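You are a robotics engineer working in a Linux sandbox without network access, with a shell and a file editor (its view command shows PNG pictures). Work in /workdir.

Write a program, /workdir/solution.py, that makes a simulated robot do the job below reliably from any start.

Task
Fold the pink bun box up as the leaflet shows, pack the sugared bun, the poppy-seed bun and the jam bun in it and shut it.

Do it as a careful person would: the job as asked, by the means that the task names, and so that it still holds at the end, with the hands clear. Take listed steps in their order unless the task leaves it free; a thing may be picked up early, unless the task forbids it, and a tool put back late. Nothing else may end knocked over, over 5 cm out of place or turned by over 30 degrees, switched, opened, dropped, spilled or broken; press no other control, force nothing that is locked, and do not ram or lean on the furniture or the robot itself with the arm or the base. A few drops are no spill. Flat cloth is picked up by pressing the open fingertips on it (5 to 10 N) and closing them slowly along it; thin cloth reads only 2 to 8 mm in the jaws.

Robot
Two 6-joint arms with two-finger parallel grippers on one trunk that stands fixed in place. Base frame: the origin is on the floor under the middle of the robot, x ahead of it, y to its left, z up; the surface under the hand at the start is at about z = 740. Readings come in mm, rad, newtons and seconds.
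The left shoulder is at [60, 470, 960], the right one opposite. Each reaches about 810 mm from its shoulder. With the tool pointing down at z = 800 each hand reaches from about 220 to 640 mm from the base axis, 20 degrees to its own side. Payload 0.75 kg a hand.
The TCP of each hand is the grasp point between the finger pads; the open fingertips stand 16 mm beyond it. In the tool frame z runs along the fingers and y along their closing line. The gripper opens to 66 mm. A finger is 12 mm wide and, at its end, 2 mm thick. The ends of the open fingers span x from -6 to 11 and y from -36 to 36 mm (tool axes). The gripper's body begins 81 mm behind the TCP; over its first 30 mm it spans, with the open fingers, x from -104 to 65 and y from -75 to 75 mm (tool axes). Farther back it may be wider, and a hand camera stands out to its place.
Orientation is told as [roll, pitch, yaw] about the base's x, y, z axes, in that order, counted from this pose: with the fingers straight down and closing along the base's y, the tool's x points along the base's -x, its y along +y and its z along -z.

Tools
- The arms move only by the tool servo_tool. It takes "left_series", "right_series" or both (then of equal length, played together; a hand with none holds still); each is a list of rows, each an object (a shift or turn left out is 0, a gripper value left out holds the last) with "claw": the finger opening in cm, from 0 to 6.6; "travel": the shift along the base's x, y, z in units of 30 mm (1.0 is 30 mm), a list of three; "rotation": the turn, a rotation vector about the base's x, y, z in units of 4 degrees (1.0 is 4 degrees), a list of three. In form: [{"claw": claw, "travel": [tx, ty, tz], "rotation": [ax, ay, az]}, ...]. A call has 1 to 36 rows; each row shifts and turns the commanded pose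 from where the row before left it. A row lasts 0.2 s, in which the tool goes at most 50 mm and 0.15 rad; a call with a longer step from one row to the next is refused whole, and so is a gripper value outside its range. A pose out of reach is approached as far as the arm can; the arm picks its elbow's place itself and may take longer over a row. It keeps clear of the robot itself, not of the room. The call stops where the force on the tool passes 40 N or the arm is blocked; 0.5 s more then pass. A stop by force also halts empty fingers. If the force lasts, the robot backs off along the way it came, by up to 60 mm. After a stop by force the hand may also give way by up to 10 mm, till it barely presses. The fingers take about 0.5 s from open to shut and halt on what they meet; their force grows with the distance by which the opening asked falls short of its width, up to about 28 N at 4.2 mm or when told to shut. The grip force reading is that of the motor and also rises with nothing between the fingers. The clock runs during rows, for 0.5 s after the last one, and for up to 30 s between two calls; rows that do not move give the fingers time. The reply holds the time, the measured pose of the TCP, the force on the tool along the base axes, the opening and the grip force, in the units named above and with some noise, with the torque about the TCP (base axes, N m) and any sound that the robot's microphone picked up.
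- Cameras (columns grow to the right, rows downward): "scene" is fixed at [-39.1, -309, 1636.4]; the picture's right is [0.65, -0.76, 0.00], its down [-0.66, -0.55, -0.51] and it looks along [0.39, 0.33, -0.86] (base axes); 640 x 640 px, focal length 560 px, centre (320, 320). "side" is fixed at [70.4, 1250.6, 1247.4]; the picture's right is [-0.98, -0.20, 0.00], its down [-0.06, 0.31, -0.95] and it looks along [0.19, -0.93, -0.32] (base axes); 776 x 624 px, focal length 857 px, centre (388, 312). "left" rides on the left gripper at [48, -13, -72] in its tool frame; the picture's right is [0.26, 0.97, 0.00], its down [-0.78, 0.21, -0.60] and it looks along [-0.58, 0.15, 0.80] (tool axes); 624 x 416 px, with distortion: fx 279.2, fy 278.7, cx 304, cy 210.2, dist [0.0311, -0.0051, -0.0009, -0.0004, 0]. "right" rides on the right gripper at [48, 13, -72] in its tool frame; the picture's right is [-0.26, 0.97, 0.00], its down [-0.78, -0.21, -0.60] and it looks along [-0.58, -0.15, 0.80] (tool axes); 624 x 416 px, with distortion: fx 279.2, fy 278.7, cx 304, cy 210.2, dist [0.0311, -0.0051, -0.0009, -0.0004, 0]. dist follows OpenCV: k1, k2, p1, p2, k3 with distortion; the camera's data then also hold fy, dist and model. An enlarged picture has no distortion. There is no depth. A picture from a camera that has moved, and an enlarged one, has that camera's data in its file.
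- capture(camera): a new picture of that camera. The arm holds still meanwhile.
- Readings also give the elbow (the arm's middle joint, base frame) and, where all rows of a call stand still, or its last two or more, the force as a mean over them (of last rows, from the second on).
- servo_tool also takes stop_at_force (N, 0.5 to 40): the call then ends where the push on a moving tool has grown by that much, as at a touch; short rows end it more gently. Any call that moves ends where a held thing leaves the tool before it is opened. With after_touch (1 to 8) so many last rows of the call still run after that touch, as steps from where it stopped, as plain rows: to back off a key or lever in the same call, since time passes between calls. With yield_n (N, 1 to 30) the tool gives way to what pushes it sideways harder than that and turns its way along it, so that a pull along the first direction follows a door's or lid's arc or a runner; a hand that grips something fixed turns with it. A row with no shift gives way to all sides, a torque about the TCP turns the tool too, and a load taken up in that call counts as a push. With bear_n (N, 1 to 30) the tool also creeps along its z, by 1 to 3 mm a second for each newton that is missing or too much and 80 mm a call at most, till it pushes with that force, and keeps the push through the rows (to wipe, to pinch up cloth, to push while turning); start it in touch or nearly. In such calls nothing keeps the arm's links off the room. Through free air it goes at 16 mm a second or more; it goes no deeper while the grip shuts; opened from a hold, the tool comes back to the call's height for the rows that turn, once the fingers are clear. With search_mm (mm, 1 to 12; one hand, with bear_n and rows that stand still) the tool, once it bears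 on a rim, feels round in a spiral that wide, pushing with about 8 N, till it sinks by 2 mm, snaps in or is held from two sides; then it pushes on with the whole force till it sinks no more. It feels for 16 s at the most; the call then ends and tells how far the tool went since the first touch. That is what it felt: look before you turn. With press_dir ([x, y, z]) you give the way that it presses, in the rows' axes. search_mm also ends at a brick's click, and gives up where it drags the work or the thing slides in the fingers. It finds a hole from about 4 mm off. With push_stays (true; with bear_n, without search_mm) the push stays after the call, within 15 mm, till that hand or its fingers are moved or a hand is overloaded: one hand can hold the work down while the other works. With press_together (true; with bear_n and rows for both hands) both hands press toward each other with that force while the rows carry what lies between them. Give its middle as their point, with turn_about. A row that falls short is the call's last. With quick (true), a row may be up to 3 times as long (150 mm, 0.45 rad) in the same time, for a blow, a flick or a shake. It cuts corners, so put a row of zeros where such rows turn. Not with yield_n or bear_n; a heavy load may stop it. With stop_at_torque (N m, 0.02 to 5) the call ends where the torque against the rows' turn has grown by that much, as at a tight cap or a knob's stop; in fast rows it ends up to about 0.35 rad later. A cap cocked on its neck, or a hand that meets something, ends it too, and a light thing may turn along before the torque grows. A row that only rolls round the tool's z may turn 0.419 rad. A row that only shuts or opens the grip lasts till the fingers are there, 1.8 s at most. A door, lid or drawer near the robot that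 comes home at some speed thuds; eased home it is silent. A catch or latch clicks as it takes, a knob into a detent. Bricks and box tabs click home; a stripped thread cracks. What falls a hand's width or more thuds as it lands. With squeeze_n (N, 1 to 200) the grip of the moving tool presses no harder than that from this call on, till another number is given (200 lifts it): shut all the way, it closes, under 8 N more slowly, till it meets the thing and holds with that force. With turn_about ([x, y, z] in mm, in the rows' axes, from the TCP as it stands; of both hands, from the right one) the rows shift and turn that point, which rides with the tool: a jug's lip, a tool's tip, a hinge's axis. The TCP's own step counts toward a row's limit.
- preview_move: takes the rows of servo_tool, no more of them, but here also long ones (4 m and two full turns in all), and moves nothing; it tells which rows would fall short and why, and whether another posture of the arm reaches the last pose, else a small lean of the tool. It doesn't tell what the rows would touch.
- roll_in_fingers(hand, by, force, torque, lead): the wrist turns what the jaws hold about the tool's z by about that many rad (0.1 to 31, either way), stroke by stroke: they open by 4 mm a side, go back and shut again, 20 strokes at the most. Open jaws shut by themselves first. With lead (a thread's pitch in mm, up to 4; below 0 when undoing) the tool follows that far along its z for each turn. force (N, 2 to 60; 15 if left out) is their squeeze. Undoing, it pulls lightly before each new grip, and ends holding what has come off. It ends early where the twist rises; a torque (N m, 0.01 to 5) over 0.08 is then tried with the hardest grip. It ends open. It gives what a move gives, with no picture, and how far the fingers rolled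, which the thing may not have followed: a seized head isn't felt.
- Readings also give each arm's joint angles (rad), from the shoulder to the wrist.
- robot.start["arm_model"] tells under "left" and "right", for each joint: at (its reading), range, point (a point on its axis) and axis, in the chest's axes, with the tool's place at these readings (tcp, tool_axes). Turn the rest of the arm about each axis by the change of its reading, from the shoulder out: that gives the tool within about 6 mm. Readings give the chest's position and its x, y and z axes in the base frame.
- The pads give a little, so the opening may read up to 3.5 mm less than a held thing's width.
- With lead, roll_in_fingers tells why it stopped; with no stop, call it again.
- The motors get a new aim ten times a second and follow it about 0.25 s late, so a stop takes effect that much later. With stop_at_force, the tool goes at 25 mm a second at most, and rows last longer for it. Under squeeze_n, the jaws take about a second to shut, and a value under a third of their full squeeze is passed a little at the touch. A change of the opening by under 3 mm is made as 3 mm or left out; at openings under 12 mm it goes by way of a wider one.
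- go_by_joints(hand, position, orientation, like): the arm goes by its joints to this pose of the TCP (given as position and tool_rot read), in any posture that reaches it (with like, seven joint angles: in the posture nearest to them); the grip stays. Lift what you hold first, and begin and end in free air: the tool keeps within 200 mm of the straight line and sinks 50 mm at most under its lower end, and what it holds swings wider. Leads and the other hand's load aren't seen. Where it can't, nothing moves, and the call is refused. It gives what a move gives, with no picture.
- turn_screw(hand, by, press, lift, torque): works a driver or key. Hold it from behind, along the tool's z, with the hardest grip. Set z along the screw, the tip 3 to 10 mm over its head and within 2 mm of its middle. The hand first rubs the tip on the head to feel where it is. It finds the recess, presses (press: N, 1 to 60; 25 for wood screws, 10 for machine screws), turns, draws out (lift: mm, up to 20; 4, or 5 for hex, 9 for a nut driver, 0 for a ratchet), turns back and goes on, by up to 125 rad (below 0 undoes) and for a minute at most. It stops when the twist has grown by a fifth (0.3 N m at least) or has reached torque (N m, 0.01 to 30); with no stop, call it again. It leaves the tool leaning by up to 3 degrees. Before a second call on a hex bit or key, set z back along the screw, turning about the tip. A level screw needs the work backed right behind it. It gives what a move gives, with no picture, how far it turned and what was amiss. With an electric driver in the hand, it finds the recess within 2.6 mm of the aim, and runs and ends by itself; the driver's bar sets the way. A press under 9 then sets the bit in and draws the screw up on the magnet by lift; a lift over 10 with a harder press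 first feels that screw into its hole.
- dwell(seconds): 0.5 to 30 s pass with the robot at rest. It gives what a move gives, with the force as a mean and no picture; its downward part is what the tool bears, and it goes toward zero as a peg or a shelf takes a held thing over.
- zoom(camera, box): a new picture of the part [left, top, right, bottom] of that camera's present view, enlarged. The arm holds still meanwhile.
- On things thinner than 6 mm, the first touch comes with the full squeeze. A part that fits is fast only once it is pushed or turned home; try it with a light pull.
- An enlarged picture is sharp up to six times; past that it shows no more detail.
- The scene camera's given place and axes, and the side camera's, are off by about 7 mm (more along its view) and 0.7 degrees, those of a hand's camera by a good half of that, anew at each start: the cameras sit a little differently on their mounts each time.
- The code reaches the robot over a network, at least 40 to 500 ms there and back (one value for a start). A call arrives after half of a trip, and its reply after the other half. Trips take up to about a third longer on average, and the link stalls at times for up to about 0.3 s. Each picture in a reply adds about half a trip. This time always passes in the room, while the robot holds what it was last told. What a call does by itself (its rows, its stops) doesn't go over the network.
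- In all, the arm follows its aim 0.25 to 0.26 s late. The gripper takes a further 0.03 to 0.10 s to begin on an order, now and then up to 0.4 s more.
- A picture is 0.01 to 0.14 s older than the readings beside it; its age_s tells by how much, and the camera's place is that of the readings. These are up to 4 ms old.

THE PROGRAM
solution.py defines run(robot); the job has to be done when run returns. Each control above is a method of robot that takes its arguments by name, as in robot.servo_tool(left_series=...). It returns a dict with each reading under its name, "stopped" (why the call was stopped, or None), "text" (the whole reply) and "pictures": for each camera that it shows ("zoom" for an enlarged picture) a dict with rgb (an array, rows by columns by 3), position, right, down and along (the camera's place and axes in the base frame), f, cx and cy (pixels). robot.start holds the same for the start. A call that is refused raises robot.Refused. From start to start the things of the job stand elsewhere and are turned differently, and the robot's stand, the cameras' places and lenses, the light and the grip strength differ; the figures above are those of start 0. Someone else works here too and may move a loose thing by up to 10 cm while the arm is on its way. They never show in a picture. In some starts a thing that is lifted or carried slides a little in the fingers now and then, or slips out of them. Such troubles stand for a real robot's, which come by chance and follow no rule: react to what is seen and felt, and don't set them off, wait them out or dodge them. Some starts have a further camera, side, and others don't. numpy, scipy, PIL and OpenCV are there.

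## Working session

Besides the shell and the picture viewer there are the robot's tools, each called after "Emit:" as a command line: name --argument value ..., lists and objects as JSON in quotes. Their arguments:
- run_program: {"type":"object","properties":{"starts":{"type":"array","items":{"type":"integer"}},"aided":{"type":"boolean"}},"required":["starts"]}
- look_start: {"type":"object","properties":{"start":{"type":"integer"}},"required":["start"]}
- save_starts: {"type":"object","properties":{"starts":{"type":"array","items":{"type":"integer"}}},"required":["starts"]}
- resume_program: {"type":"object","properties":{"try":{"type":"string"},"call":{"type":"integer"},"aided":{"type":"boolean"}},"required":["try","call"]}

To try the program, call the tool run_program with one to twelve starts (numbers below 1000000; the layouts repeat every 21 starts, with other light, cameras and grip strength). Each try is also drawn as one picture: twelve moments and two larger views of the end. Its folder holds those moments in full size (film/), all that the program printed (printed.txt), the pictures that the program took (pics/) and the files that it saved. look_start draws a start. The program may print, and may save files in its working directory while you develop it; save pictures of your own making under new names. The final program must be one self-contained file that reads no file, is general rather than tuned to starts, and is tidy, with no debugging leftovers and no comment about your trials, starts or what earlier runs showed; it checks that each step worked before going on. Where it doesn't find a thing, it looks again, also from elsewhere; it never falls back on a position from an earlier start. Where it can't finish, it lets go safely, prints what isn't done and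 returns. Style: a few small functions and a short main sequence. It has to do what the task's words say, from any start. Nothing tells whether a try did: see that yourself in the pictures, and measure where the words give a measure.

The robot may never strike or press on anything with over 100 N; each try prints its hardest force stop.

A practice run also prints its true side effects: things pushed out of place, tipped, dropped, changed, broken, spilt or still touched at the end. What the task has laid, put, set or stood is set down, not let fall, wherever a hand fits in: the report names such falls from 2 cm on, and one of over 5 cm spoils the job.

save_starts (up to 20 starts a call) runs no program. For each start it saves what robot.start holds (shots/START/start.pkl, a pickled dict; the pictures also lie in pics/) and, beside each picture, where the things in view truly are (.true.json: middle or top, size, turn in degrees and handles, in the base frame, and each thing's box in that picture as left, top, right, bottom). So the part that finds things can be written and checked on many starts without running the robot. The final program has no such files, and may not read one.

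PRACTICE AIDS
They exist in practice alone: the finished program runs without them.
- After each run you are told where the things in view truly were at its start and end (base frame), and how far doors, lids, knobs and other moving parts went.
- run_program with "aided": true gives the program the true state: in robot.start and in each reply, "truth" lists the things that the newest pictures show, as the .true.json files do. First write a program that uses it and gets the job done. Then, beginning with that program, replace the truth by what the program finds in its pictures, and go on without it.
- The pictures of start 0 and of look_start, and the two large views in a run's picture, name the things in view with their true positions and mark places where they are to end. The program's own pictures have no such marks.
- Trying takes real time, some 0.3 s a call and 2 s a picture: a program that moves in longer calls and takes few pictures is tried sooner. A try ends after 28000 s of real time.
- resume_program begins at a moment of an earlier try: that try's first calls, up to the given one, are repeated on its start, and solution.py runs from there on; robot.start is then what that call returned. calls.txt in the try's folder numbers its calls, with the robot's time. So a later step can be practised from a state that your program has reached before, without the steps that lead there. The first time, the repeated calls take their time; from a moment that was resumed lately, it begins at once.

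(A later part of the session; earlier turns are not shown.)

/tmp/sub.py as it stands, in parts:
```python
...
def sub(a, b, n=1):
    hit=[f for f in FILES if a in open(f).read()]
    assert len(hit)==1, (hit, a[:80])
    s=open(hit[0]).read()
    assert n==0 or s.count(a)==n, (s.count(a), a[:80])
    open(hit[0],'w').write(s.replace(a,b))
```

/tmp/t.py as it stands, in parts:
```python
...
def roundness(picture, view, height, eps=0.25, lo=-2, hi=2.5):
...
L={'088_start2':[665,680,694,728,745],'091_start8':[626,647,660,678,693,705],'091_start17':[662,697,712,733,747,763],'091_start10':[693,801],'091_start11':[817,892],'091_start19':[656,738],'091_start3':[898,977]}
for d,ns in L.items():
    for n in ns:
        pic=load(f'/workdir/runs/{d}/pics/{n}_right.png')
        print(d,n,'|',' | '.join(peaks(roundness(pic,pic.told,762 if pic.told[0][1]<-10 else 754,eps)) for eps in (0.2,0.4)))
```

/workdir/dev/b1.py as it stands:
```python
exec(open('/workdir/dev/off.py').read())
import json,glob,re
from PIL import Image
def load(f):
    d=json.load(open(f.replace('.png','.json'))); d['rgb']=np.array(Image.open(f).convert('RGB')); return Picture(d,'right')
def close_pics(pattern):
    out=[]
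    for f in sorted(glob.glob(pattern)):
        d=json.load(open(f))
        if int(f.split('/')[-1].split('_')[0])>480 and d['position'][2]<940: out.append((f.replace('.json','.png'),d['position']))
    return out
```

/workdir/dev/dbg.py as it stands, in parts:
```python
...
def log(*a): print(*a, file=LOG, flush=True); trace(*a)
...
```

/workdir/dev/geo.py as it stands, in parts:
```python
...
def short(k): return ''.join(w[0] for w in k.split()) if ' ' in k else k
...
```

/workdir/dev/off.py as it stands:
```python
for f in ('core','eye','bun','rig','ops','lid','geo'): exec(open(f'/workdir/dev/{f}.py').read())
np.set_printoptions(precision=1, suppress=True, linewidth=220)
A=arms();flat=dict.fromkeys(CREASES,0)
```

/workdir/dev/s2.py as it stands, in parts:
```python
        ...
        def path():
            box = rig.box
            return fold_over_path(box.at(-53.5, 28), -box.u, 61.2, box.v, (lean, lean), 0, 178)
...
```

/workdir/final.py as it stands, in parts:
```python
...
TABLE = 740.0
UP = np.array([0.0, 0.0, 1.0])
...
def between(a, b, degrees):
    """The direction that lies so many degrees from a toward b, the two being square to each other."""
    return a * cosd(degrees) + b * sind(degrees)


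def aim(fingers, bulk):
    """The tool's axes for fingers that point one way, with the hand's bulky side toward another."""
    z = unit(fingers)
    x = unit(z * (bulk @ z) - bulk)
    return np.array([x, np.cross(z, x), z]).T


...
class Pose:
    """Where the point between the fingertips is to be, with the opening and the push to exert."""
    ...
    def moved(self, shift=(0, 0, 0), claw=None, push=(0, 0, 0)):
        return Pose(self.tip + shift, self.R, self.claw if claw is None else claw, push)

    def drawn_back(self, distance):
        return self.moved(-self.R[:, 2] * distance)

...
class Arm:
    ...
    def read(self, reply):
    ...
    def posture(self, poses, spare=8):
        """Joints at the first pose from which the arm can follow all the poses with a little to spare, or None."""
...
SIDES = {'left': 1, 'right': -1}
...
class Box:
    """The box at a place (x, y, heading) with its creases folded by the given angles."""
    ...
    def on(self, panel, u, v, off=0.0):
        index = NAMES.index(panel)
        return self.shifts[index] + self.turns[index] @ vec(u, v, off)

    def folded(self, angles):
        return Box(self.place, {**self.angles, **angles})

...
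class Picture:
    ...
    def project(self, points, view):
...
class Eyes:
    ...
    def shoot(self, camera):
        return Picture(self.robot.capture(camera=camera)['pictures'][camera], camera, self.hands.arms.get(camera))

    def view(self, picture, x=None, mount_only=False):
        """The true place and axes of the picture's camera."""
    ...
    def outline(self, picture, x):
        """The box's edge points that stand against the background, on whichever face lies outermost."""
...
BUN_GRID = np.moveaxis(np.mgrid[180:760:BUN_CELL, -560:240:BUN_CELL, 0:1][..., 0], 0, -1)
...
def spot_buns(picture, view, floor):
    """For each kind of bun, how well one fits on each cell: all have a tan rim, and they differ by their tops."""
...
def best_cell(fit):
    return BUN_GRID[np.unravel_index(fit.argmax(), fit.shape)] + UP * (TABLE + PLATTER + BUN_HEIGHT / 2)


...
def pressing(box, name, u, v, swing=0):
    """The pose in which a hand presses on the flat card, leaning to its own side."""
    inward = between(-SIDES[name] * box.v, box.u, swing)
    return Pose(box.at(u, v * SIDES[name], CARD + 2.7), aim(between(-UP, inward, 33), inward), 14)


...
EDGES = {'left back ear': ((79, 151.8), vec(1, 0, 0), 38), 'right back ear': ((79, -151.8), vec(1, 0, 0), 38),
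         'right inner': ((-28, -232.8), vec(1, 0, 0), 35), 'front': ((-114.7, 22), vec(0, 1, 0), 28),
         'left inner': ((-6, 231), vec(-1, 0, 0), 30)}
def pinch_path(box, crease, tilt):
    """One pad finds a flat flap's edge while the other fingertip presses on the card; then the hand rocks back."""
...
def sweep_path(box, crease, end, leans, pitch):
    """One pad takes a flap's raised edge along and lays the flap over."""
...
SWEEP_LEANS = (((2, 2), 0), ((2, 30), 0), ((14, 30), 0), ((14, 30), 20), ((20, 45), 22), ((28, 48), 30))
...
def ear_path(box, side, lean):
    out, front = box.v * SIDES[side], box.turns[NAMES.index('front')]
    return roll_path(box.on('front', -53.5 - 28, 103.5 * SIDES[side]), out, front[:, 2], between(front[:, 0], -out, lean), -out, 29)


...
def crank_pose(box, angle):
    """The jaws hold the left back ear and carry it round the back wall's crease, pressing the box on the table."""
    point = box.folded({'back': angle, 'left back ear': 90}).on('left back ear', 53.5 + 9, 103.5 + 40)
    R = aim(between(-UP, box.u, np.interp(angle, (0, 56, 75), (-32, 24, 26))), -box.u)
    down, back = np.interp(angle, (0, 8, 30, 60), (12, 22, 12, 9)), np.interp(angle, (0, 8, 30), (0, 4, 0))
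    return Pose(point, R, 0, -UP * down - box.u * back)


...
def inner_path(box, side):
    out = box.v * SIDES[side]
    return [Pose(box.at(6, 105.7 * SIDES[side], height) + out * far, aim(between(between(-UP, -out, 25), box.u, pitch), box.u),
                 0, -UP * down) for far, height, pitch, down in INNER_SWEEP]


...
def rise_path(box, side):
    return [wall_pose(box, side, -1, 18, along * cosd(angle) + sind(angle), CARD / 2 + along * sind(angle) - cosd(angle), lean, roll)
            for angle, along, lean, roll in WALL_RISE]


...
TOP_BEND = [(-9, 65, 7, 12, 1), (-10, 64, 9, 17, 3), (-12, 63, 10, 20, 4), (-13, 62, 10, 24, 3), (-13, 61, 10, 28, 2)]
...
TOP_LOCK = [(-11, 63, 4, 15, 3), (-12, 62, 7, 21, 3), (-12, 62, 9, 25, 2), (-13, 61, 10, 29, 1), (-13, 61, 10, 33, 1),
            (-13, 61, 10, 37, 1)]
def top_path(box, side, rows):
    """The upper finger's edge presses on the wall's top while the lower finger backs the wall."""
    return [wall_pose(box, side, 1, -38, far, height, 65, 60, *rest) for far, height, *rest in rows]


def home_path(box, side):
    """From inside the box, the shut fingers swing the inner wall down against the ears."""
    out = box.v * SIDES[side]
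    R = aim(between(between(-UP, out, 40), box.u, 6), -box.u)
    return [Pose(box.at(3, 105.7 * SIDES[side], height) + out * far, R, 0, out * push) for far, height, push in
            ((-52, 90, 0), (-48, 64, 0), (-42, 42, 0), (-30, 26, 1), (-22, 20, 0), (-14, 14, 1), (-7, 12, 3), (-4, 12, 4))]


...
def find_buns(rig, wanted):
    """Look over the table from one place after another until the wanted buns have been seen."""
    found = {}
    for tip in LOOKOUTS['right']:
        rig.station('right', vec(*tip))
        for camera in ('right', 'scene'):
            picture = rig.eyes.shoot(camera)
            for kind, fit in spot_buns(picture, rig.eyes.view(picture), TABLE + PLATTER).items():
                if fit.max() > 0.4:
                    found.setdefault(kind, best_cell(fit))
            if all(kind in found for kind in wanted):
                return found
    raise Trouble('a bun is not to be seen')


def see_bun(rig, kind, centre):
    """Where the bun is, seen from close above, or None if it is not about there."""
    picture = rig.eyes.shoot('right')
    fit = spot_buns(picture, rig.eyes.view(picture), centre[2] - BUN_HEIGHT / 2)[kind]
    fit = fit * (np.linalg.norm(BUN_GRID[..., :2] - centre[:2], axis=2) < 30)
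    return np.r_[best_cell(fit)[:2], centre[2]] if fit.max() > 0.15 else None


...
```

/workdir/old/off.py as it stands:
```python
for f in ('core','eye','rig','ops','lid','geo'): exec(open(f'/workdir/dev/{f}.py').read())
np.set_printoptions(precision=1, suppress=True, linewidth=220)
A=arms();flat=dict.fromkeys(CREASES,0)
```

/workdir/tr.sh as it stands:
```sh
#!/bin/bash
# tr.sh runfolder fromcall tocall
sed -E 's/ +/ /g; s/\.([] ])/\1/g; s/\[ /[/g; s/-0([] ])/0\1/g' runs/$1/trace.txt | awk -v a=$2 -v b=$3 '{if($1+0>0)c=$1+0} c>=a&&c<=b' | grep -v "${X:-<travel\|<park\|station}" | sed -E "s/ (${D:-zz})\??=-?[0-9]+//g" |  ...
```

```bash
cd /workdir && cat > /tmp/t2.py <<'E'
src=open('/tmp/t.py').read()
exec(src[:src.index('for d,ns in L')])
for d,ns in L.items():
    for n in ns:
        pic=load(f'/workdir/runs/{d}/pics/{n}_right.png')
        z=762 if pic.told[0][1]<-10 else 754
        c=best_cell(roundness(pic,pic.told,z,0.3))
        near=np.linalg.norm(BUN_GRID[...,:2]-c[:2],axis=2)<12
        print(d,n,z,pic.told[0][2],[round(float((roundness(pic,pic.told,z+k,0.3,-1.5,1.5)*near).max()),2) for k in (-20,-15,-10,-5,0,5,10,15)])
E
python3 /tmp/t2.py; grep -h "bun\"" -A12 shots/3/pics/000_scene.true.json | grep -A4 size | tr -d ' \n' | cut -c1-300; python3 - <<'E'
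import json,glob
S=set()
for f in glob.glob('/workdir/shots/*/pics/000_scene.true.json'):
    d=json.load(open(f)); d=d if isinstance(d,list) else d.get('things',d)
    for t in d:
        if 'bun' in t['name'] and 'box' not in t['name']: S.add((t['name'],tuple(round(x) for x in t['size'])))
print(S)
E
```

```text
088_start2 665 762 910.3 [0.42, 0.44, 0.48, 0.54, 0.7, 0.79, 0.77, 0.71]
088_start2 680 754 936.9 [0.68, 0.79, 0.88, 0.93, 0.96, 0.96, 0.93, 0.87]
088_start2 694 762 912.5 [0.49, 0.51, 0.52, 0.51, 0.58, 0.78, 0.89, 0.93]
088_start2 728 762 911.1 [0.6, 0.57, 0.53, 0.67, 0.81, 0.88, 0.96, 0.95]
088_start2 745 754 939.6 [0.64, 0.74, 0.83, 0.92, 0.95, 0.97, 0.95, 0.9]
091_start8 626 762 909.5 [0.5, 0.58, 0.67, 0.76, 0.88, 0.92, 0.89, 0.87]
091_start8 647 754 924.8 [0.89, 0.94, 0.95, 0.95, 0.92, 0.84, 0.72, 0.69]
091_start8 660 762 908.7 [0.52, 0.55, 0.71, 0.9, 0.95, 0.94, 0.9, 0.87]
091_start8 678 754 935.1 [0.91, 0.95, 0.97, 0.95, 0.92, 0.86, 0.78, 0.7]
091_start8 693 762 909.8 [0.61, 0.73, 0.83, 0.92, 0.97, 0.96, 0.93, 0.86]
091_start8 705 754 926.3 [0.91, 0.94, 0.96, 0.96, 0.94, 0.87, 0.78, 0.68]
091_start17 662 762 911.1 [0.51, 0.59, 0.78, 0.87, 0.88, 0.83, 0.82, 0.79]
091_start17 697 754 919.3 [0.84, 0.91, 0.95, 0.96, 0.96, 0.91, 0.82, 0.79]
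091_start17 712 762 910.4 [0.47, 0.49, 0.54, 0.64, 0.84, 0.94, 0.95, 0.92]
091_start17 733 754 930.6 [0.85, 0.93, 0.96, 0.97, 0.95, 0.89, 0.83, 0.79]
091_start17 747 762 911.0 [0.6, 0.64, 0.69, 0.79, 0.9, 0.97, 0.96, 0.94]
091_start17 763 754 924.8 [0.85, 0.92, 0.96, 0.97, 0.97, 0.93, 0.87, 0.81]
091_start10 693 762 912.3 [0.41, 0.43, 0.45, 0.6, 0.76, 0.84, 0.8, 0.76]
091_start10 801 762 910.5 [0.39, 0.41, 0.44, 0.58, 0.76, 0.84, 0.8, 0.76]
091_start11 817 762 905.6 [0.43, 0.45, 0.54, 0.66, 0.74, 0.79, 0.75, 0.77]
091_start11 892 762 909.5 [0.44, 0.46, 0.53, 0.67, 0.77, 0.81, 0.77, 0.77]
091_start19 656 762 907.4 [0.39, 0.4, 0.41, 0.46, 0.61, 0.79, 0.84, 0.78]
091_start19 738 762 908.7 [0.37, 0.4, 0.42, 0.45, 0.61, 0.8, 0.84, 0.79]
091_start3 898 762 914.2 [0.43, 0.48, 0.62, 0.75, 0.82, 0.79, 0.76, 0.77]
091_start3 977 762 912.4 [0.43, 0.46, 0.61, 0.74, 0.82, 0.79, 0.77, 0.78]
{"time_s":0.0,"things":[{"name":"pinkbunbox","centre":[382.0,265.0,741.0],"size":[211.0,107.0,2.0],"yaw":-87.0,"tilt":0,"foot_top_z":[740.0,742.0],"box":[241,341,369,477]},{"name":"sugaredbun","centre":[379.0,-98.0,762.0],"size":[51.0,50.0,24.0],"yaw":72.0,"tilt":0,"foot_top_z":[750.0,774.0],"box":[
{('bun platter', (104, 260, 10)), ('sugared bun', (51, 50, 24)), ('poppy-seed bun', (51, 50, 24)), ('jam bun', (51, 50, 24))}
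```

```bash
cd /workdir && cat > /tmp/e.py <<'E'
exec(open('/workdir/dev/sub.py').read())
s=open('/workdir/dev/bun.py').read(); print(s)
E
python3 /tmp/e.py; cat dev/sub.py; cat mk.sh; cat dev/geo.py
```

```text
BUN_RADIUS, BUN_HEIGHT, PLATTER = 25.5, 24, 10
BUN_CELL = 1.5
BUN_GRID = np.moveaxis(np.mgrid[180:760:BUN_CELL, -560:240:BUN_CELL, 0:1][..., 0], 0, -1)


def ring_mean(image, seen, inner, outer):
    """The mean of what is seen on a ring round each cell, and how much of that ring is seen."""
    far = np.hypot(*np.mgrid[-26:27, -26:27]) * BUN_CELL
    ring = np.clip(np.minimum(far - inner, outer - far) / BUN_CELL + 0.5, 0, 1)
    total, part = (cv2.filter2D(each, -1, ring / ring.sum(), borderType=cv2.BORDER_CONSTANT) for each in (image * seen, seen))
    return total / np.maximum(part, 0.05), part


def spot_buns(picture, view, floor):
    """For each kind of bun, how well one fits on each cell: all have a tan rim, and they differ by their tops."""
    def plan(height, *images):
        points = BUN_GRID + UP * (floor + height)
        pixels = picture.project(points, view).astype(np.float32)
        seen = cv2.remap(picture.dark, pixels, None, cv2.INTER_NEAREST, borderValue=1) == 0
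        seen &= (points - view[0]) @ view[1][:, 2] > 30
        return [cv2.remap(np.float32(image), pixels, None, cv2.INTER_LINEAR) for image in images] + [np.float32(seen)]

    yellow = (picture.colour[..., 1] - picture.colour[..., 2]) / (picture.grey + 15)
    tan = np.clip((yellow - np.median(yellow[(picture.grey > 90) & (picture.pink < 0.1)]) - 0.05) / 0.12, 0, 1)
    crust, seen = plan(BUN_HEIGHT / 2, tan)
    rim = ring_mean(crust, seen, BUN_RADIUS - 3.5, BUN_RADIUS)[0]
    crust = plan(5, tan)[0] * plan(BUN_HEIGHT - 5, tan)[0]
    close = ring_mean(crust, seen, BUN_RADIUS + 0.5, BUN_RADIUS + 5.5)[0]
    beyond, part = ring_mean(crust, seen, BUN_RADIUS + 6, BUN_RADIUS + 11)
    rim = np.maximum(rim - close - beyond * 2.5, 0) * np.clip(part * 3 - 1.3, 0, 1)
    crust, red, seen = plan(BUN_HEIGHT - 1, tan, (picture.pink > 0.5) & (tan < 0.5))
    brown, jam = ring_mean(crust, seen, 12, 17)[0], np.minimum(ring_mean(red, seen, -2, 15)[0] / 0.2, 1)
    return {'sugared': rim * np.clip(2 - 5 * brown, 0, 2) * (1 - jam), 'poppy-seed': rim * brown * (1 - jam), 'jam': rim * jam}


def best_cell(fit):
    return BUN_GRID[np.unravel_index(fit.argmax(), fit.shape)] + UP * (TABLE + PLATTER + BUN_HEIGHT / 2)

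import glob
FILES=[f'/workdir/dev/{f}.py' for f in ('core','eye','bun','rig','ops','lid','main','dbg')]
def sub(a, b, n=1):
    hit=[f for f in FILES if a in open(f).read()]
    assert len(hit)==1, (hit, a[:80])
    s=open(hit[0]).read()
    assert n==0 or s.count(a)==n, (s.count(a), a[:80])
    open(hit[0],'w').write(s.replace(a,b))
#!/bin/bash
# mk.sh 'python lines' [run-folder step]
cat dev/core.py dev/eye.py dev/bun.py dev/rig.py dev/ops.py dev/lid.py dev/main.py > final.py
cat final.py dev/dbg.py > solution.py; echo -e "$1" >> solution.py
if [ -n "$2" ]; then python3 - "$2" "$3" <<'P'
import sys,base64,glob,pickle
d=glob.glob(f'runs/{sys.argv[1]}')[0];b=open(f'{d}/ck_{sys.argv[2]}.pkl','rb').read()
open('solution.py','a').write(f"\nRESUME = {base64.b64encode(b)!r}\n")
print(d,'call',pickle.loads(b)['calls'])
P
fi
python3 -m py_compile solution.py
"""Offline clearance tool."""
from scipy.spatial import ConvexHull
def hand_parts(w, side):
    P = {}
    for s, n in ((1, 'f+'), (-1, 'f-')):
        pts = []
        for d, x0, x1, y0, y1 in ((0, -4.9, 4.9, 0, 2.3), (50, -23, 15, 4.9, 24), (66, -34, 24, 6.5, 26.5)):
            pts += [(x, s * (w / 2 + y), -d) for x in (x0, x1) for y in (y0, y1)]
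        P[n] = pts
        P['c' + n[1]] = [(x, s * (w / 2 + y), -d) for x in (-32, 22) for y in (7, 27) for d in (66, 87)]
    B = lambda x, y, d: [(a, b, -c) for a in x for b in y for c in d]
    P['rail'] = B((-32, 22), (-78, 78), (86, 115)); P['cam'] = B((33, 57), (-13 * side - 13, -13 * side + 13), (82, 107))
    P['motor'] = B((-50, 8), (-24, 24), (100, 150)); P['brk'] = B((-80, -45), (-15, 15), (120, 150))
    P['d405'] = [(x, y, -d) for x, d in ((-116, 108), (-80, 128), (-96, 156), (-135, 138)) for y in (-26, 26)]
    P['wrist'] = B((-48, 20), (-32, 32), (150, 240))
    return {k: np.array(v, float) for k, v in P.items()}
def surface(pts, n=5):
    h = ConvexHull(pts); out = []
    for t in pts[h.simplices]:
        out += [(t[0] * i + t[1] * j + t[2] * (n - i - j)) / n for i in range(n + 1) for j in range(n + 1 - i)]
    return np.array(out)
_g = np.mgrid[-290:290:3, -290:290:3].reshape(2, -1).T
_fine = outline_samples(1.5)
CLOUD_PANEL = np.concatenate([np.full(MASKS[i][_g[:, 1] + 300, _g[:, 0] + 300].sum(), i) for i in range(len(PANELS))] + [_fine[0]])
CLOUD = np.vstack([np.c_[_g, _g[:, 0] * 0][MASKS[i][_g[:, 1] + 300, _g[:, 0] + 300]] for i in range(len(PANELS))] + [_fine[1]]).astype(float)
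def short(k): return ''.join(w[0] for w in k.split()) if ' ' in k else k
def gaps(pose, box, side=1, limit=6, other=None, skip=()):
    out = {}; C = (box.points(CLOUD_PANEL, CLOUD) - pose.tip) @ pose.R
    if other is not None: O = (np.vstack([surface(p) for p in hand_parts(other.claw, -side).values()]) @ other.R.T + other.tip - pose.tip) @ pose.R
    for n, pts in hand_parts(pose.claw, side).items():
        eq = ConvexHull(pts).equations; d = (C @ eq[:, :3].T + eq[:, 3]).max(1) - 0.9
        for i in np.unique(CLOUD_PANEL[d < limit]): out[f'{n}/{short(NAMES[i])}'] = d[CLOUD_PANEL == i].min()
        W = pts @ pose.R.T + pose.tip
        if W[:, 2].min() - TABLE < limit: out[n + '/table'] = W[:, 2].min() - TABLE
        S = surface(pts) @ pose.R.T + pose.tip; g = np.maximum(S[:, 0] - 152, S[:, 2] - 882).min()
        if g < limit + 10: out[n + '/STAND'] = g
        if other is not None:
            g = (O @ eq[:, :3].T + eq[:, 3]).max(1).min()
            if g < limit + 20: out[n + '/HAND'] = g
    return {k: round(float(v)) for k, v in out.items() if not any(k.startswith(s) for s in skip)}
def draw(items, out='pics/a.png', views=((200, 25), (270, 5)), size=330, k=0.75):
    cols = []
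    for box, poses in items:
        col = []
        for az, el in views:
            f = -vec(cosd(az) * cosd(el), sind(az) * cosd(el), sind(el)); r = unit(np.cross(f, UP)); dn = np.cross(f, r)
            c = box.at(0, 0, 70) * .5 + poses[0][0].tip * .5 + UP * 20; polys = []
            for i, (_, _, _, o) in enumerate(PANELS.values()): polys.append((box.points(np.full(len(o), i), np.c_[o, o[:, 0] * 0]), (230, 150, 170)))
            for pose, side in poses:
                for pts in hand_parts(pose.claw, side).values():
                    W = pts @ pose.R.T + pose.tip
                    polys += [(W[t], (110, 110, 120)) for t in ConvexHull(pts).simplices]
            im = np.full((size, size, 3), 255, np.uint8); Z = np.full((size, size), 1e9); yy, xx = np.mgrid[:size, :size]
            for P, colr in polys:
                q = np.c_[(P - c) @ r * k + size / 2, (P - c) @ dn * k + size / 2]; z = (P - c) @ f
                m = cv2.fillPoly(np.zeros((size, size), np.uint8), [np.round(q).astype(np.int32)], 1) > 0
                co = np.linalg.lstsq(np.c_[q, np.ones(len(q))], z, rcond=None)[0]; zz = np.clip(co[0] * xx + co[1] * yy + co[2], z.min(), z.max()); m &= zz < Z
                nrm = np.linalg.svd(P - P.mean(0))[2][2]; Z[m] = zz[m]; im[m] = np.array(colr) * (.55 + .45 * abs(nrm @ unit(vec(.3, .5, .8))))
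            col.append(im)
        cols.append(np.vstack(col))
    cv2.imwrite(out, np.hstack(cols)[..., ::-1])
class Fake:
    start = {}
def arms():
    import pickle; st = pickle.load(open('shots/14/start.pkl', 'rb')); return {n: Arm(n, st) for n in SIDES}
def reach(arm, poses):
    q = vec(0, 0, 1.5, 0, 1.5, 0); out = []
    for p in poses:
        try: q = arm.joints_for(p, q); out.append(np.degrees(q).round().astype(int)[2:].tolist())
        except Trouble as e: out.append('far' if 'reach' in str(e) else 'joint')
    return out
```

```bash
cd /workdir && D='lbe|lfe|front' W=250 ./tr.sh 091_start3 333 408
```

```text
 334 travel<approach<raise_back l tip[-96 172 280] off[1 -3 0] F[2 -1 1] w66.0 | [372 221 741] 0 t0 rbe?=95 rfe?=89 ro?=40 rt?=6 ri?=92
 341 look<locate<approach<raise_back left True 79 / 90 err[-5 3 0] lfe+12 rbe+4
 342 settle<raise_back<close_side l tip[61 102 40] off[-1 -1 -1] F[-3 3 1] w29.6 | [372 221 741] 0 t0 rbe=95 rfe?=89 ro?=40 rt?=6 ri?=92
 343 settle<raise_back<close_side l tip[65 102 42] off[3 -2 1] F[3 -2 0] w29.6 | [372 221 741] 0 t0 rbe=95 rfe?=89 ro?=40 rt?=6 ri?=92
 344 settle<raise_back<close_side l tip[62 103 39] off[0 -1 -2] F[5 0 -1] w29.6 | [372 221 741] 0 t0 rbe=95 rfe?=89 ro?=40 rt?=6 ri?=92
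 345 settle<raise_back<close_side l tip[62 103 41] off[-1 0 0] F[-2 0 -1] w29.6 | [372 221 741] 0 t0 rbe=95 rfe?=89 ro?=40 rt?=6 ri?=92
 346 grip<raise_back<close_side l tip[62 103 41] off[-1 0 0] F[-2 0 0] w0.8 | [373 222 741] 0 t0 rbe=95 rfe?=89 ro?=40 rt?=6 ri?=92
 347 raise_back<close_side l tip[14 105 11] off[0 1 0] F[-1 1 5] w0.8 | [375 222 741] 1 t0 back=83 rbe=95 rfe=89 ro?=40 rt?=6 ri?=92
 348 look<check<raise_back<close_side scene True 262 / 275 err[-5 1 0] lfe+12 rbe+4
 349 raise_back<close_side l tip[13 104 6] off[0 0 0] F[0 2 5] w0.8 | [375 222 741] 1 t0 back=89 rbe=95 rfe=89 ro?=40 rt?=6 ri?=92
 350 look<look<raise_back<close_side scene True 254 / 263 err[-5 0 0] lfe+12 rbe+4
 351 travel<approach<raise_wall r tip[-112 -620 281] off[-1 0 1] F[2 0 -1] w66.0 | [375 222 741] 1 t0 back=89 rbe=95 rfe=89 ro?=40 rt?=6 ri?=92
 358 look<locate<approach<raise_wall right True 77 / 107 err[-6 2 0] lfe+12
 359 settle<raise_wall<lock_wall r tip[22 -144 46] off[4 -2 1] F[1 1 -1] w66.0 | [375 222 741] 1 t0 back?=89 rbe=95 rfe=89 ro=39 rt=6 ri=93
 360 settle<raise_wall<lock_wall r tip[21 -143 44] off[3 -1 0] F[0 1 0] w66.0 | [375 222 741] 1 t0 back?=89 rbe=95 rfe=89 ro=39 rt=6 ri=94
 361 settle<raise_wall<lock_wall r tip[20 -143 44] off[2 -1 -1] F[1 1 -1] w66.0 | [375 222 741] 1 t0 back?=89 rbe=95 rfe=89 ro=39 rt=6 ri=96
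 362 settle<raise_wall<lock_wall r tip[21 -142 45] off[3 -1 0] F[1 0 -2] w66.0 | [375 222 741] 1 t0 back?=89 rbe=95 rfe=89 ro=39 rt=6 ri=95
 363 settle<raise_wall<lock_wall r tip[18 -141 44] off[0 0 0] F[2 2 -1] w66.0 | [375 222 741] 1 t0 back?=89 rbe=95 rfe=89 ro=39 rt=6 ri=96
 364 raise_wall<lock_wall<close_side r tip[-10 -103 61] off[2 -2 0] F[0 -2 0] w66.0 | [374 222 741] 1 t0 back?=89 rbe=95 rfe=89 ro=86 rt=6 ri=93
 365 raise_wall<lock_wall<close_side r tip[-6 -104 51] off[2 -1 1] F[2 2 20] w66.0 | [374 222 741] 1 t0 back?=89 rbe=90 rfe=89 ro=89 rt=42 ri=111
 366 raise_wall<lock_wall<close_side r tip[-7 -101 50] off[0 -1 -3] F[1 -1 6] w66.0 | [374 222 741] 1 t0 back?=89 rbe=89 rfe=89 ro=86 rt=62 ri=73
 367 let_go<lock_wall<close_side l tip[14 103 7] off[1 0 1] F[1 -1 1] w0.8 | [375 222 742] 0 t0 back?=89 rbe=89 rfe=89 ro=87 rt=60 ri=77
 368 grip<let_go<lock_wall<close_side l tip[13 104 7] off[0 0 0] F[0 0 0] w33.8 | [374 222 741] 1 t0 back?=89 rbe=89 rfe=89 ro=87 rt=57 ri=76
 369 let_go<lock_wall<close_side l tip[-26 103 88] off[1 -1 0] F[2 0 0] w33.8 | [374 222 741] 1 t0 back?=89 rbe=89 rfe=89 ro=87 rt=56 ri=76
 370 travel<lock_wall<close_side l tip[-27 104 255] off[0 0 2] F[0 0 1] w33.8 | [374 222 741] 1 t0 back=83 rbe=89 rfe=89 ro=87 rt=56 ri=76
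 375 lock_wall<close_side l tip[3 -82 20] off[0 2 0] F[0 1 -2] w0.0 | [373 222 745] 1 t2 back=82 rbe=89 rfe=89 ro=89 rt=52 ri=107
 376 press_home<lock_wall<close_side r tip[-9 -101 50] off[-2 0 -3] F[3 4 3] w66.0 | [366 220 741] 5 t0 back=79 rbe=89 rfe=89 ro=89 rt=47 ri=110
 377 press_home<lock_wall<close_side l tip[5 -98 13] off[2 4 1] F[0 6 1] w0.0 | [367 217 741] 5 t0 back=80 rbe=90 rfe=90 ro=90 rt=54 ri=119
 378 press_home<lock_wall<close_side r tip[-9 -105 49] off[-1 -3 -3] F[-1 -6 12] w66.0 l tip[3 -104 13] off[0 -2 1] F[2 1 -2] w0.0 | [370 213 741] 3 t0 back=80 rbe=90 rfe=90 ro=90 rt=58 ri=118
 380 press_home<lock_wall<close_side r tip[-9 -106 48] off[-1 -3 -3] F[-2 -7 17] w66.0 l tip[-2 -104 12] off[-5 -3 0] F[-1 2 -2] w0.0 | [369 214 741] 3 t0 back=81 rbe=91 rfe=90 ro=90 rt=64 ri=113
 382 press_home<lock_wall<close_side r tip[-9 -107 48] off[0 -3 -3] F[1 -1 20] w66.0 l tip[0 -105 15] off[-3 -7 3] F[0 0 -1] w0.0 | [370 213 741] 3 t0 back=82 rbe=91 rfe=90 ro=90 rt=72 ri=106
 384 press_home<lock_wall<close_side r tip[-9 -106 47] off[0 -3 -3] F[-3 -6 26] w66.0 l tip[-1 -92 13] off[-4 0 -1] F[0 0 -1] w0.0 | [370 214 741] 3 t0 back=82 rbe=91 rfe=91 ro=90 rt=73 ri=105
 386 press_home<lock_wall<close_side r tip[-8 -106 47] off[0 -3 -3] F[0 -2 27] w66.0 l tip[2 -93 15] off[-1 -1 1] F[0 1 -1] w0.0 | [370 214 741] 3 t0 back=83 rbe=92 rfe=92 ro=91 rt=73 ri=105
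 388 press_home<lock_wall<close_side r tip[-8 -106 46] off[0 -3 -3] F[0 -3 31] w66.0 l tip[1 -93 14] off[-2 -1 0] F[-2 2 -1] w0.0 | [370 214 741] 3 t0 back=83 rbe=91 rfe=91 ro=90 rt=73 ri=104
 390 press_home<lock_wall<close_side l tip[3 -84 21] off[0 0 1] F[0 -1 0] w0.0 r tip[-11 -103 47] off[-3 -2 -5] F[1 1 4] w66.0 | [364 216 743] 6 t1 back=82 rbe=89 rfe=89 ro=90 rt=73 ri=104
 391 press_home<lock_wall<close_side r tip[-12 -101 49] off[-4 0 -4] F[2 0 4] w66.0 | [362 218 741] 7 t0 back=79 rbe=92 rfe=90 ro=90 rt=54 ri=103
 392 press_home<lock_wall<close_side l tip[5 -97 12] off[2 4 0] F[-1 7 2] w0.0 | [363 217 741] 6 t0 back=80 rbe=90 rfe=90 ro=90 rt=57 ri=117
 393 press_home<lock_wall<close_side r tip[-11 -105 49] off[-4 -3 -3] F[-1 -4 12] w66.0 l tip[1 -103 14] off[-2 -1 2] F[-1 3 -2] w0.0 | [367 214 741] 4 t0 back=80 rbe=90 rfe=90 ro=90 rt=59 ri=117
 395 press_home<lock_wall<close_side r tip[-11 -105 48] off[-3 -2 -3] F[0 -5 17] w66.0 l tip[1 -105 15] off[-2 -4 3] F[2 2 0] w0.0 | [366 214 741] 4 t0 back=81 rbe=91 rfe=90 ro=90 rt=66 ri=113
 397 press_home<lock_wall<close_side r tip[-10 -107 47] off[-2 -3 -4] F[1 0 18] w66.0 l tip[-2 -104 13] off[-5 -5 1] F[-2 1 0] w0.0 | [368 213 742] 3 t0 back=82 rbe=90 rfe=89 ro=90 rt=74 ri=102
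 399 press_home<lock_wall<close_side r tip[-10 -106 46] off[-2 -3 -4] F[0 1 24] w66.0 l tip[3 -94 17] off[0 -3 3] F[2 -1 0] w0.0 | [369 213 741] 3 t0 back=82 rbe=91 rfe=90 ro=90 rt=75 ri=101
 401 press_home<lock_wall<close_side r tip[-10 -106 46] off[-2 -3 -4] F[0 -1 26] w66.0 l tip[1 -93 15] off[-2 -1 1] F[-1 0 0] w0.0 | [369 213 741] 3 t0 back=82 rbe=92 rfe=90 ro=90 rt=75 ri=101
 403 press_home<lock_wall<close_side r tip[-10 -106 46] off[-2 -2 -4] F[-2 -2 31] w66.0 l tip[3 -93 16] off[0 -1 2] F[2 -1 -2] w0.0 | [369 213 741] 3 t0 back=82 rbe=92 rfe=90 ro=90 rt=75 ri=101
 405 press_home<lock_wall<close_side l tip[2 -83 20] off[-1 1 0] F[2 -1 0] w0.0 r tip[-12 -102 47] off[-5 -2 -6] F[2 2 3] w66.0 | [361 216 741] 7 t0 back=81 rbe=89 rfe=89 ro=89 rt=70 ri=89
 406 lock_wall<close_side l tip[-8 2 104] off[-1 0 1] F[1 -1 0] w34.3 | [361 216 741] 7 t0 back=81 rbe=89 rfe=89 ro=89 rt=68 ri=89
 407 lock_wall<close_side r tip[-14 -154 93] off[-4 1 -1] F[1 0 -2] w66.0 | [359 221 741] 7 t0 back=59 rbe=88 rfe=89 ro=87 rt=38 ri=84
 TROUBLE 407 lock_wall<close_side the right wall does not click home | [359 221 741] 7 t0 back=59 rbe=88 rfe=89 ro=87 rt=38 ri=84
```

```bash
cd /workdir && cat > dev/bun.py <<'E'


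BUN_RADIUS, BUN_HEIGHT, PLATTER = 25.5, 24, 10
BUN_CELL = 1.5
BUN_GRID = np.moveaxis(np.mgrid[180:760:BUN_CELL, -560:240:BUN_CELL, 0:1][..., 0], 0, -1)
NEIGHBOURS = (np.mgrid[-26:27, -26:27].T @ [1, 1j]).T * BUN_CELL


def ring(inner, outer):
    weights = np.clip(np.minimum(abs(NEIGHBOURS) - inner, outer - abs(NEIGHBOURS)) / BUN_CELL + 0.5, 0, 1)
    return weights / weights.sum()


class Plan:
    """A picture laid out over the table, to find buns that stand at a given height. Each map has a value for each cell."""

    def __init__(self, picture, view, floor):
        self.picture, self.view, self.floor = picture, view, floor
        yellow = (picture.colour[..., 1] - picture.colour[..., 2]) / (picture.grey + 15)
        self.tan = np.clip((yellow - np.median(yellow[(picture.grey > 90) & (picture.pink < 0.1)]) - 0.05) / 0.12, 0, 1)

    def laid_out(self, image, height):
        """The image as it lies on a level above the floor, and where that level is seen."""
        points = BUN_GRID + UP * (self.floor + height)
        pixels = self.picture.project(points, self.view).astype(np.float32)
        seen = cv2.remap(self.picture.dark, pixels, None, cv2.INTER_NEAREST, borderValue=1) == 0
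        seen &= (points - self.view[0]) @ self.view[1][:, 2] > 30
        return cv2.remap(np.float32(image), pixels, None, cv2.INTER_LINEAR), np.float32(seen)

    @staticmethod
    def ring_mean(image, seen, *radii):
        """The mean of what is seen on a ring round each cell, and how much of that ring is seen."""
        total, part = (cv2.filter2D(each, -1, ring(*radii), borderType=cv2.BORDER_CONSTANT) for each in (image * seen, seen))
        return total / np.maximum(part, 0.05), part

    def rims(self):
        """From afar, a bun shows a tan rim with nothing tan round it."""
        crust, seen = self.laid_out(self.tan, BUN_HEIGHT / 2)
        rim = self.ring_mean(crust, seen, BUN_RADIUS - 3.5, BUN_RADIUS)[0]
        crust = self.laid_out(self.tan, 5)[0] * self.laid_out(self.tan, BUN_HEIGHT - 5)[0]
        close = self.ring_mean(crust, seen, BUN_RADIUS + 0.5, BUN_RADIUS + 5.5)[0]
        beyond, part = self.ring_mean(crust, seen, BUN_RADIUS + 6, BUN_RADIUS + 11)
        return np.maximum(rim - close - beyond * 2.5, 0) * np.clip(part * 3 - 1.3, 0, 1)

    def circles(self):
        """From close above, a bun shows a round outline."""
        image, seen = self.laid_out(np.log(cv2.GaussianBlur(self.picture.colour, (0, 0), 1) + 20), BUN_HEIGHT / 2 + 3)
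        slope = cv2.Sobel(image, -1, 0, 1) + 1j * cv2.Sobel(image, -1, 1, 0)
        edge = (slope ** 2).sum(2) / ((abs(slope) ** 2).sum(2) + 0.06) * seen
        circle = ring(BUN_RADIUS - 2, BUN_RADIUS + 2.5) * np.exp(2j * np.angle(NEIGHBOURS))
        return cv2.filter2D(edge.real, -1, circle.real) + cv2.filter2D(edge.imag, -1, circle.imag)

    def tops(self):
        """The buns differ by their tops: white, brown, or with a red spot."""
        brown = self.ring_mean(*self.laid_out(self.tan, BUN_HEIGHT - 1), 12, 17)[0]
        red = self.ring_mean(*self.laid_out((self.picture.pink > 0.5) & (self.tan < 0.5), BUN_HEIGHT - 1), -2, 15)[0]
        jam = np.minimum(red / 0.2, 1)
        return {'sugared': np.clip(2 - 5 * brown, 0, 2) * (1 - jam), 'poppy-seed': brown * (1 - jam), 'jam': jam}

    def best(self, fit):
        return BUN_GRID[np.unravel_index(fit.argmax(), fit.shape)] + UP * (self.floor + BUN_HEIGHT / 2)
E
cat > /tmp/e.py <<'E'
exec(open('/workdir/dev/sub.py').read())
sub('''            picture = rig.eyes.shoot(camera)
            for kind, fit in spot_buns(picture, rig.eyes.view(picture), TABLE + PLATTER).items():
                if fit.max() > 0.4:
                    found.setdefault(kind, best_cell(fit))
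''','''            picture = rig.eyes.shoot(camera)
            plan = Plan(picture, rig.eyes.view(picture), TABLE + PLATTER)
            rims = plan.rims()
            for kind, top in plan.tops().items():
                if (rims * top).max() > 0.4:
                    found.setdefault(kind, plan.best(rims * top))
''')
sub('''    fit = spot_buns(picture, rig.eyes.view(picture), centre[2] - BUN_HEIGHT / 2)[kind]
    fit = fit * (np.linalg.norm(BUN_GRID[..., :2] - centre[:2], axis=2) < 30)
    return np.r_[best_cell(fit)[:2], centre[2]] if fit.max() > 0.15 else None
''','''    plan = Plan(picture, rig.eyes.view(picture), centre[2] - BUN_HEIGHT / 2)
    fit = plan.circles() * (plan.tops()[kind] > 0.3) * (np.linalg.norm(BUN_GRID[..., :2] - centre[:2], axis=2) < 30)
    return plan.best(fit) if fit.max() > 0.45 else None
''')
E
python3 /tmp/e.py; cat > /tmp/t.py <<'E'
exec(open('/workdir/dev/b1.py').read())
L={'088_start2':[665,680,694,728,745],'091_start8':[626,647,660,678,693,705],'091_start17':[662,697,712,733,747,763],'091_start10':[693,801],'091_start11':[817,892],'091_start19':[656,738],'091_start3':[898,977]}
import time
for d,ns in L.items():
    for n in ns:
        pic=load(f'/workdir/runs/{d}/pics/{n}_right.png'); t=time.time()
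        P=Plan(pic,pic.told,750 if pic.told[0][1]<-10 else 742); r=P.circles(); T=P.tops(); t=time.time()-t; o=[]
        for i in range(4):
            c=P.best(r); ij=np.unravel_index(r.argmax(),r.shape)
            o.append(f'{r.max():.2f}@{c[0]:.0f},{c[1]:.0f} '+'/'.join(f'{v[ij]:.1f}' for v in T.values()));r[np.linalg.norm(BUN_GRID[...,:2]-c[:2],axis=2)<30]=0
        print(d,n,f'{t:.1f}s',' | '.join(o))
E
python3 /tmp/t.py
```

```text
088_start2 665 0.1s 0.75@453,-250 2.0/0.0/0.0 | 0.45@304,-185 2.0/0.0/0.0 | 0.39@482,-323 0.0/0.9/0.0 | 0.28@428,-100 2.0/-0.0/0.0
088_start2 680 0.1s 0.95@368,103 2.0/-0.0/0.0 | 0.35@358,14 2.0/-0.0/0.0 | 0.31@360,169 2.0/-0.0/-0.0 | 0.28@321,130 0.6/0.0/0.7
088_start2 694 0.1s 0.70@484,-329 0.0/1.0/0.0 | 0.38@453,-443 2.0/-0.0/0.0 | 0.38@382,-82 2.0/0.0/0.0 | 0.36@358,-222 2.0/0.0/0.0
088_start2 728 0.1s 0.88@514,-407 0.0/0.0/1.0 | 0.30@502,-323 2.0/0.0/0.0 | 0.28@406,-305 2.0/0.0/-0.0 | 0.25@484,-521 2.0/-0.0/0.0
088_start2 745 0.1s 0.96@370,104 2.0/0.0/-0.0 | 0.89@346,44 0.0/0.0/1.0 | 0.57@363,-14 0.0/0.9/0.0 | 0.38@358,174 2.0/0.0/0.0
091_start8 626 0.1s 0.88@423,-152 0.0/1.0/0.0 | 0.82@506,-142 2.0/0.0/0.0 | 0.82@338,-166 0.0/0.0/1.0 | 0.32@506,-212 2.0/-0.0/0.0
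091_start8 647 0.1s 0.82@362,122 2.0/0.0/0.0 | 0.44@315,138 2.0/0.0/-0.0 | 0.42@321,94 2.0/-0.0/0.0 | 0.37@350,184 2.0/0.0/-0.0
091_start8 660 0.1s 0.93@423,-156 0.0/1.0/0.0 | 0.91@340,-168 0.0/0.0/1.0 | 0.36@426,-89 2.0/0.0/-0.0 | 0.32@388,-32 2.0/-0.0/-0.0
091_start8 678 0.1s 0.83@363,118 2.0/0.0/-0.0 | 0.82@328,-184 0.0/0.0/1.0 | 0.80@357,10 0.0/0.9/-0.0 | 0.46@332,-154 0.0/0.9/0.0
091_start8 693 0.1s 0.96@338,-173 0.0/0.0/1.0 | 0.29@340,-245 2.0/0.0/0.0 | 0.28@180,-203 2.0/0.0/-0.0 | 0.28@279,-196 2.0/-0.0/-0.0
091_start8 705 0.1s 0.84@360,120 2.0/0.0/-0.0 | 0.80@338,64 0.0/0.0/1.0 | 0.51@357,8 0.0/0.9/0.0 | 0.34@326,240 2.0/-0.0/0.0
091_start17 662 0.1s 0.85@420,-98 2.0/0.0/0.0 | 0.34@440,-168 0.0/1.0/0.0 | 0.31@322,74 2.0/0.0/0.0 | 0.26@406,-35 2.0/-0.0/0.0
091_start17 697 0.1s 0.89@350,122 2.0/0.0/-0.0 | 0.43@303,142 1.9/0.0/0.1 | 0.38@339,186 2.0/0.0/0.0 | 0.37@312,88 2.0/0.0/0.0
091_start17 712 0.1s 0.87@441,-180 0.0/1.0/0.0 | 0.56@464,-263 0.0/0.0/1.0 | 0.40@438,-89 2.0/0.0/0.0 | 0.30@453,-126 2.0/0.0/-0.0
091_start17 733 0.1s 0.87@348,124 2.0/0.0/0.0 | 0.79@351,8 0.0/1.0/-0.0 | 0.41@360,67 2.0/0.0/-0.0 | 0.30@304,-18 1.9/0.0/0.1
091_start17 747 0.1s 0.93@465,-262 0.0/0.0/1.0 | 0.27@274,10 2.0/0.0/0.0 | 0.26@434,-96 2.0/-0.0/0.0 | 0.25@508,-152 2.0/-0.0/0.0
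091_start17 763 0.1s 0.92@348,124 2.0/0.0/0.0 | 0.84@333,64 0.0/0.0/1.0 | 0.58@352,7 0.0/0.9/0.0 | 0.34@312,235 2.0/0.0/0.0
091_start10 693 0.1s 0.80@426,-269 2.0/0.0/0.0 | 0.54@352,-212 0.0/1.0/-0.0 | 0.42@278,-150 0.0/0.0/1.0 | 0.38@297,-182 0.0/0.8/0.0
091_start10 801 0.1s 0.79@426,-269 2.0/0.0/-0.0 | 0.53@352,-214 0.0/1.0/0.0 | 0.39@279,-150 0.0/0.0/1.0 | 0.36@297,-184 0.0/0.7/0.0
091_start11 817 0.1s 0.78@496,-23 2.0/0.0/0.0 | 0.28@291,60 2.0/-0.0/0.0 | 0.27@492,7 2.0/0.0/0.0 | 0.27@526,44 2.0/-0.0/0.0
091_start11 892 0.1s 0.76@496,-23 2.0/0.0/0.0 | 0.35@492,7 2.0/0.0/0.0 | 0.28@294,58 2.0/-0.0/0.0 | 0.24@501,-107 2.0/0.0/0.0
091_start19 656 0.1s 0.73@609,-233 2.0/0.0/0.0 | 0.53@627,-152 0.0/0.9/0.0 | 0.35@645,-68 0.0/0.7/0.0 | 0.29@596,-96 2.0/0.0/0.0
091_start19 738 0.1s 0.73@609,-233 2.0/0.0/0.0 | 0.52@627,-152 0.0/1.0/0.0 | 0.35@645,-68 0.0/0.9/0.0 | 0.30@597,-96 2.0/0.0/0.0
091_start3 898 0.1s 0.78@376,-102 2.0/0.0/0.0 | 0.34@280,-68 2.0/-0.0/0.0 | 0.27@231,-48 2.0/0.0/0.0 | 0.26@386,-180 2.0/0.0/0.0
091_start3 977 0.1s 0.79@375,-104 2.0/0.0/0.0 | 0.35@282,-70 2.0/-0.0/0.0 | 0.27@231,-50 2.0/0.0/0.0 | 0.26@387,-180 2.0/0.0/0.0
```

```bash
cd /workdir && cat > /tmp/e.py <<'E'
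exec(open('/workdir/dev/sub.py').read())
sub("if fit.max() > 0.45 else None","if fit.max() > 0.5 else None")
E
python3 /tmp/e.py; cat > dev/feas.py <<'E'
exec(open('/workdir/dev/off.py').read())
import sys
L,R=A['left'],A['right']
def ok(arm,path,back=70,spare=3):
    p=path[0].drawn_back(back); top=p.moved(UP*max(0,TABLE+110-p.tip[2]))
    return arm.posture([p,*path],spare) is not None
def checks(place):
    b=Box(place,flat); r={}
    for c in EDGES:
        if c!='left inner':
            f,l,k=pinch_path(b,c,-1.2); r['p'+short(c)]=ok(L,f+l[::4]+k,25)
    b=b.folded({'front':12,'left back ear':17,'right back ear':20,'right inner':16})
    r['swf']=any(ok(L,sweep_path(b,'front',158,*o)) for o in SWEEP_LEANS)
    for s in SIDES:
        r['sw'+s[0]]=any(ok(A[s],sweep_path(b,s+' back ear',163,*o)) for o in SWEEP_LEANS[2:])
        r['h'+s[0]]=any(ok(A[s],[pressing(b,s,26,*sp)]) for sp in ((76,0),(86,0),(92,8),(94,18)))
    b=b.folded({'front':88,'left back ear':92,'right back ear':92})
    inward, wall = -b.v, between(-b.u, UP, 88)
    r['clamp']=ok(L,[Pose(b.on('front', -53.5 - 36, 58), aim(between(-wall, inward, 33), inward), 30)],115)
    r['ear']=any(ok(R,ear_path(b,'right',l),115) for l in (28,38))
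    r['inner']=ok(R,inner_path(b,'right'),30)
    r['crank']=ok(L,[crank_pose(b,0).moved(UP*45)]+[crank_pose(b,a) for a in np.linspace(0,95,12)],15)
    r['rise']=ok(R,rise_path(b,'right')+top_path(b,'right',TOP_BEND+TOP_LOCK),50)
    r['home']=ok(L,home_path(b,'right'),40)
    return ' '.join(k for k,v in r.items() if not v) or '.'
if __name__=='__main__':
  for x in (345,360,375,390):
    for y in (150,170,190,210,230,250):
        print(x,y,' | '.join(f'{checks((x,y,h)):24}' for h in (-12,-6,0,6,12)))
E
time python3 dev/feas.py
```

```text
345 150 ear                      | .                        | pri                      | pri                      | pri crank               
345 170 ear                      | .                        | .                        | .                        | pri crank               
345 190 ear                      | .                        | .                        | .                        | crank                   
345 210 ear                      | .                        | .                        | .                        | crank                   
345 230 ear crank                | .                        | .                        | swr                      | swr hr crank            
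345 250 swr ear crank            | swr                      | swr hr                   | swr hr                   | swr hr crank            
360 150 .                        | prbe                     | prbe pri                 | prbe pri                 | prbe pri                
360 170 .                        | .                        | .                        | pri                      | pri                     
360 190 .                        | .                        | .                        | .                        | pri                     
360 210 .                        | .                        | .                        | .                        | swr                     
360 230 crank                    | .                        | .                        | swr hr                   | swr hr                  
360 250 swr crank                | swr hr crank             | swr hr                   | swr hr                   | swr hr                  
375 150 prbe                     | prbe pri                 | prbe pri                 | prbe pri                 | prbe pri                
375 170 .                        | .                        | pri                      | prbe pri                 | prbe pri                
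375 190 .                        | .                        | .                        | .                        | pri                     
375 210 .                        | .                        | .                        | .                        | swr hr                  
375 230 crank                    | swr                      | swr                      | swr hr                   | swr hr                  
375 250 swr hr crank             | swr hr crank             | swr hr                   | swr hr                   | swr hr ear              
390 150 prbe                     | prbe pri                 | prbe pri                 | prbe pri                 | prbe pri                
390 170 .                        | prbe                     | prbe pri                 | prbe pri                 | prbe pri                
390 190 .                        | .                        | .                        | pri                      | pri swr hr              
390 210 crank                    | .                        | .                        | swr hr                   | pri swr hr              
390 230 swr crank                | swr                      | swr hr                   | swr hr                   | swr hr                  
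390 250 swr hr crank             | swr hr crank             | swr hr                   | swr hr                   | swr hr ear rise         
real	0m20.959s
user	0m21.102s
sys	0m0.044s
```

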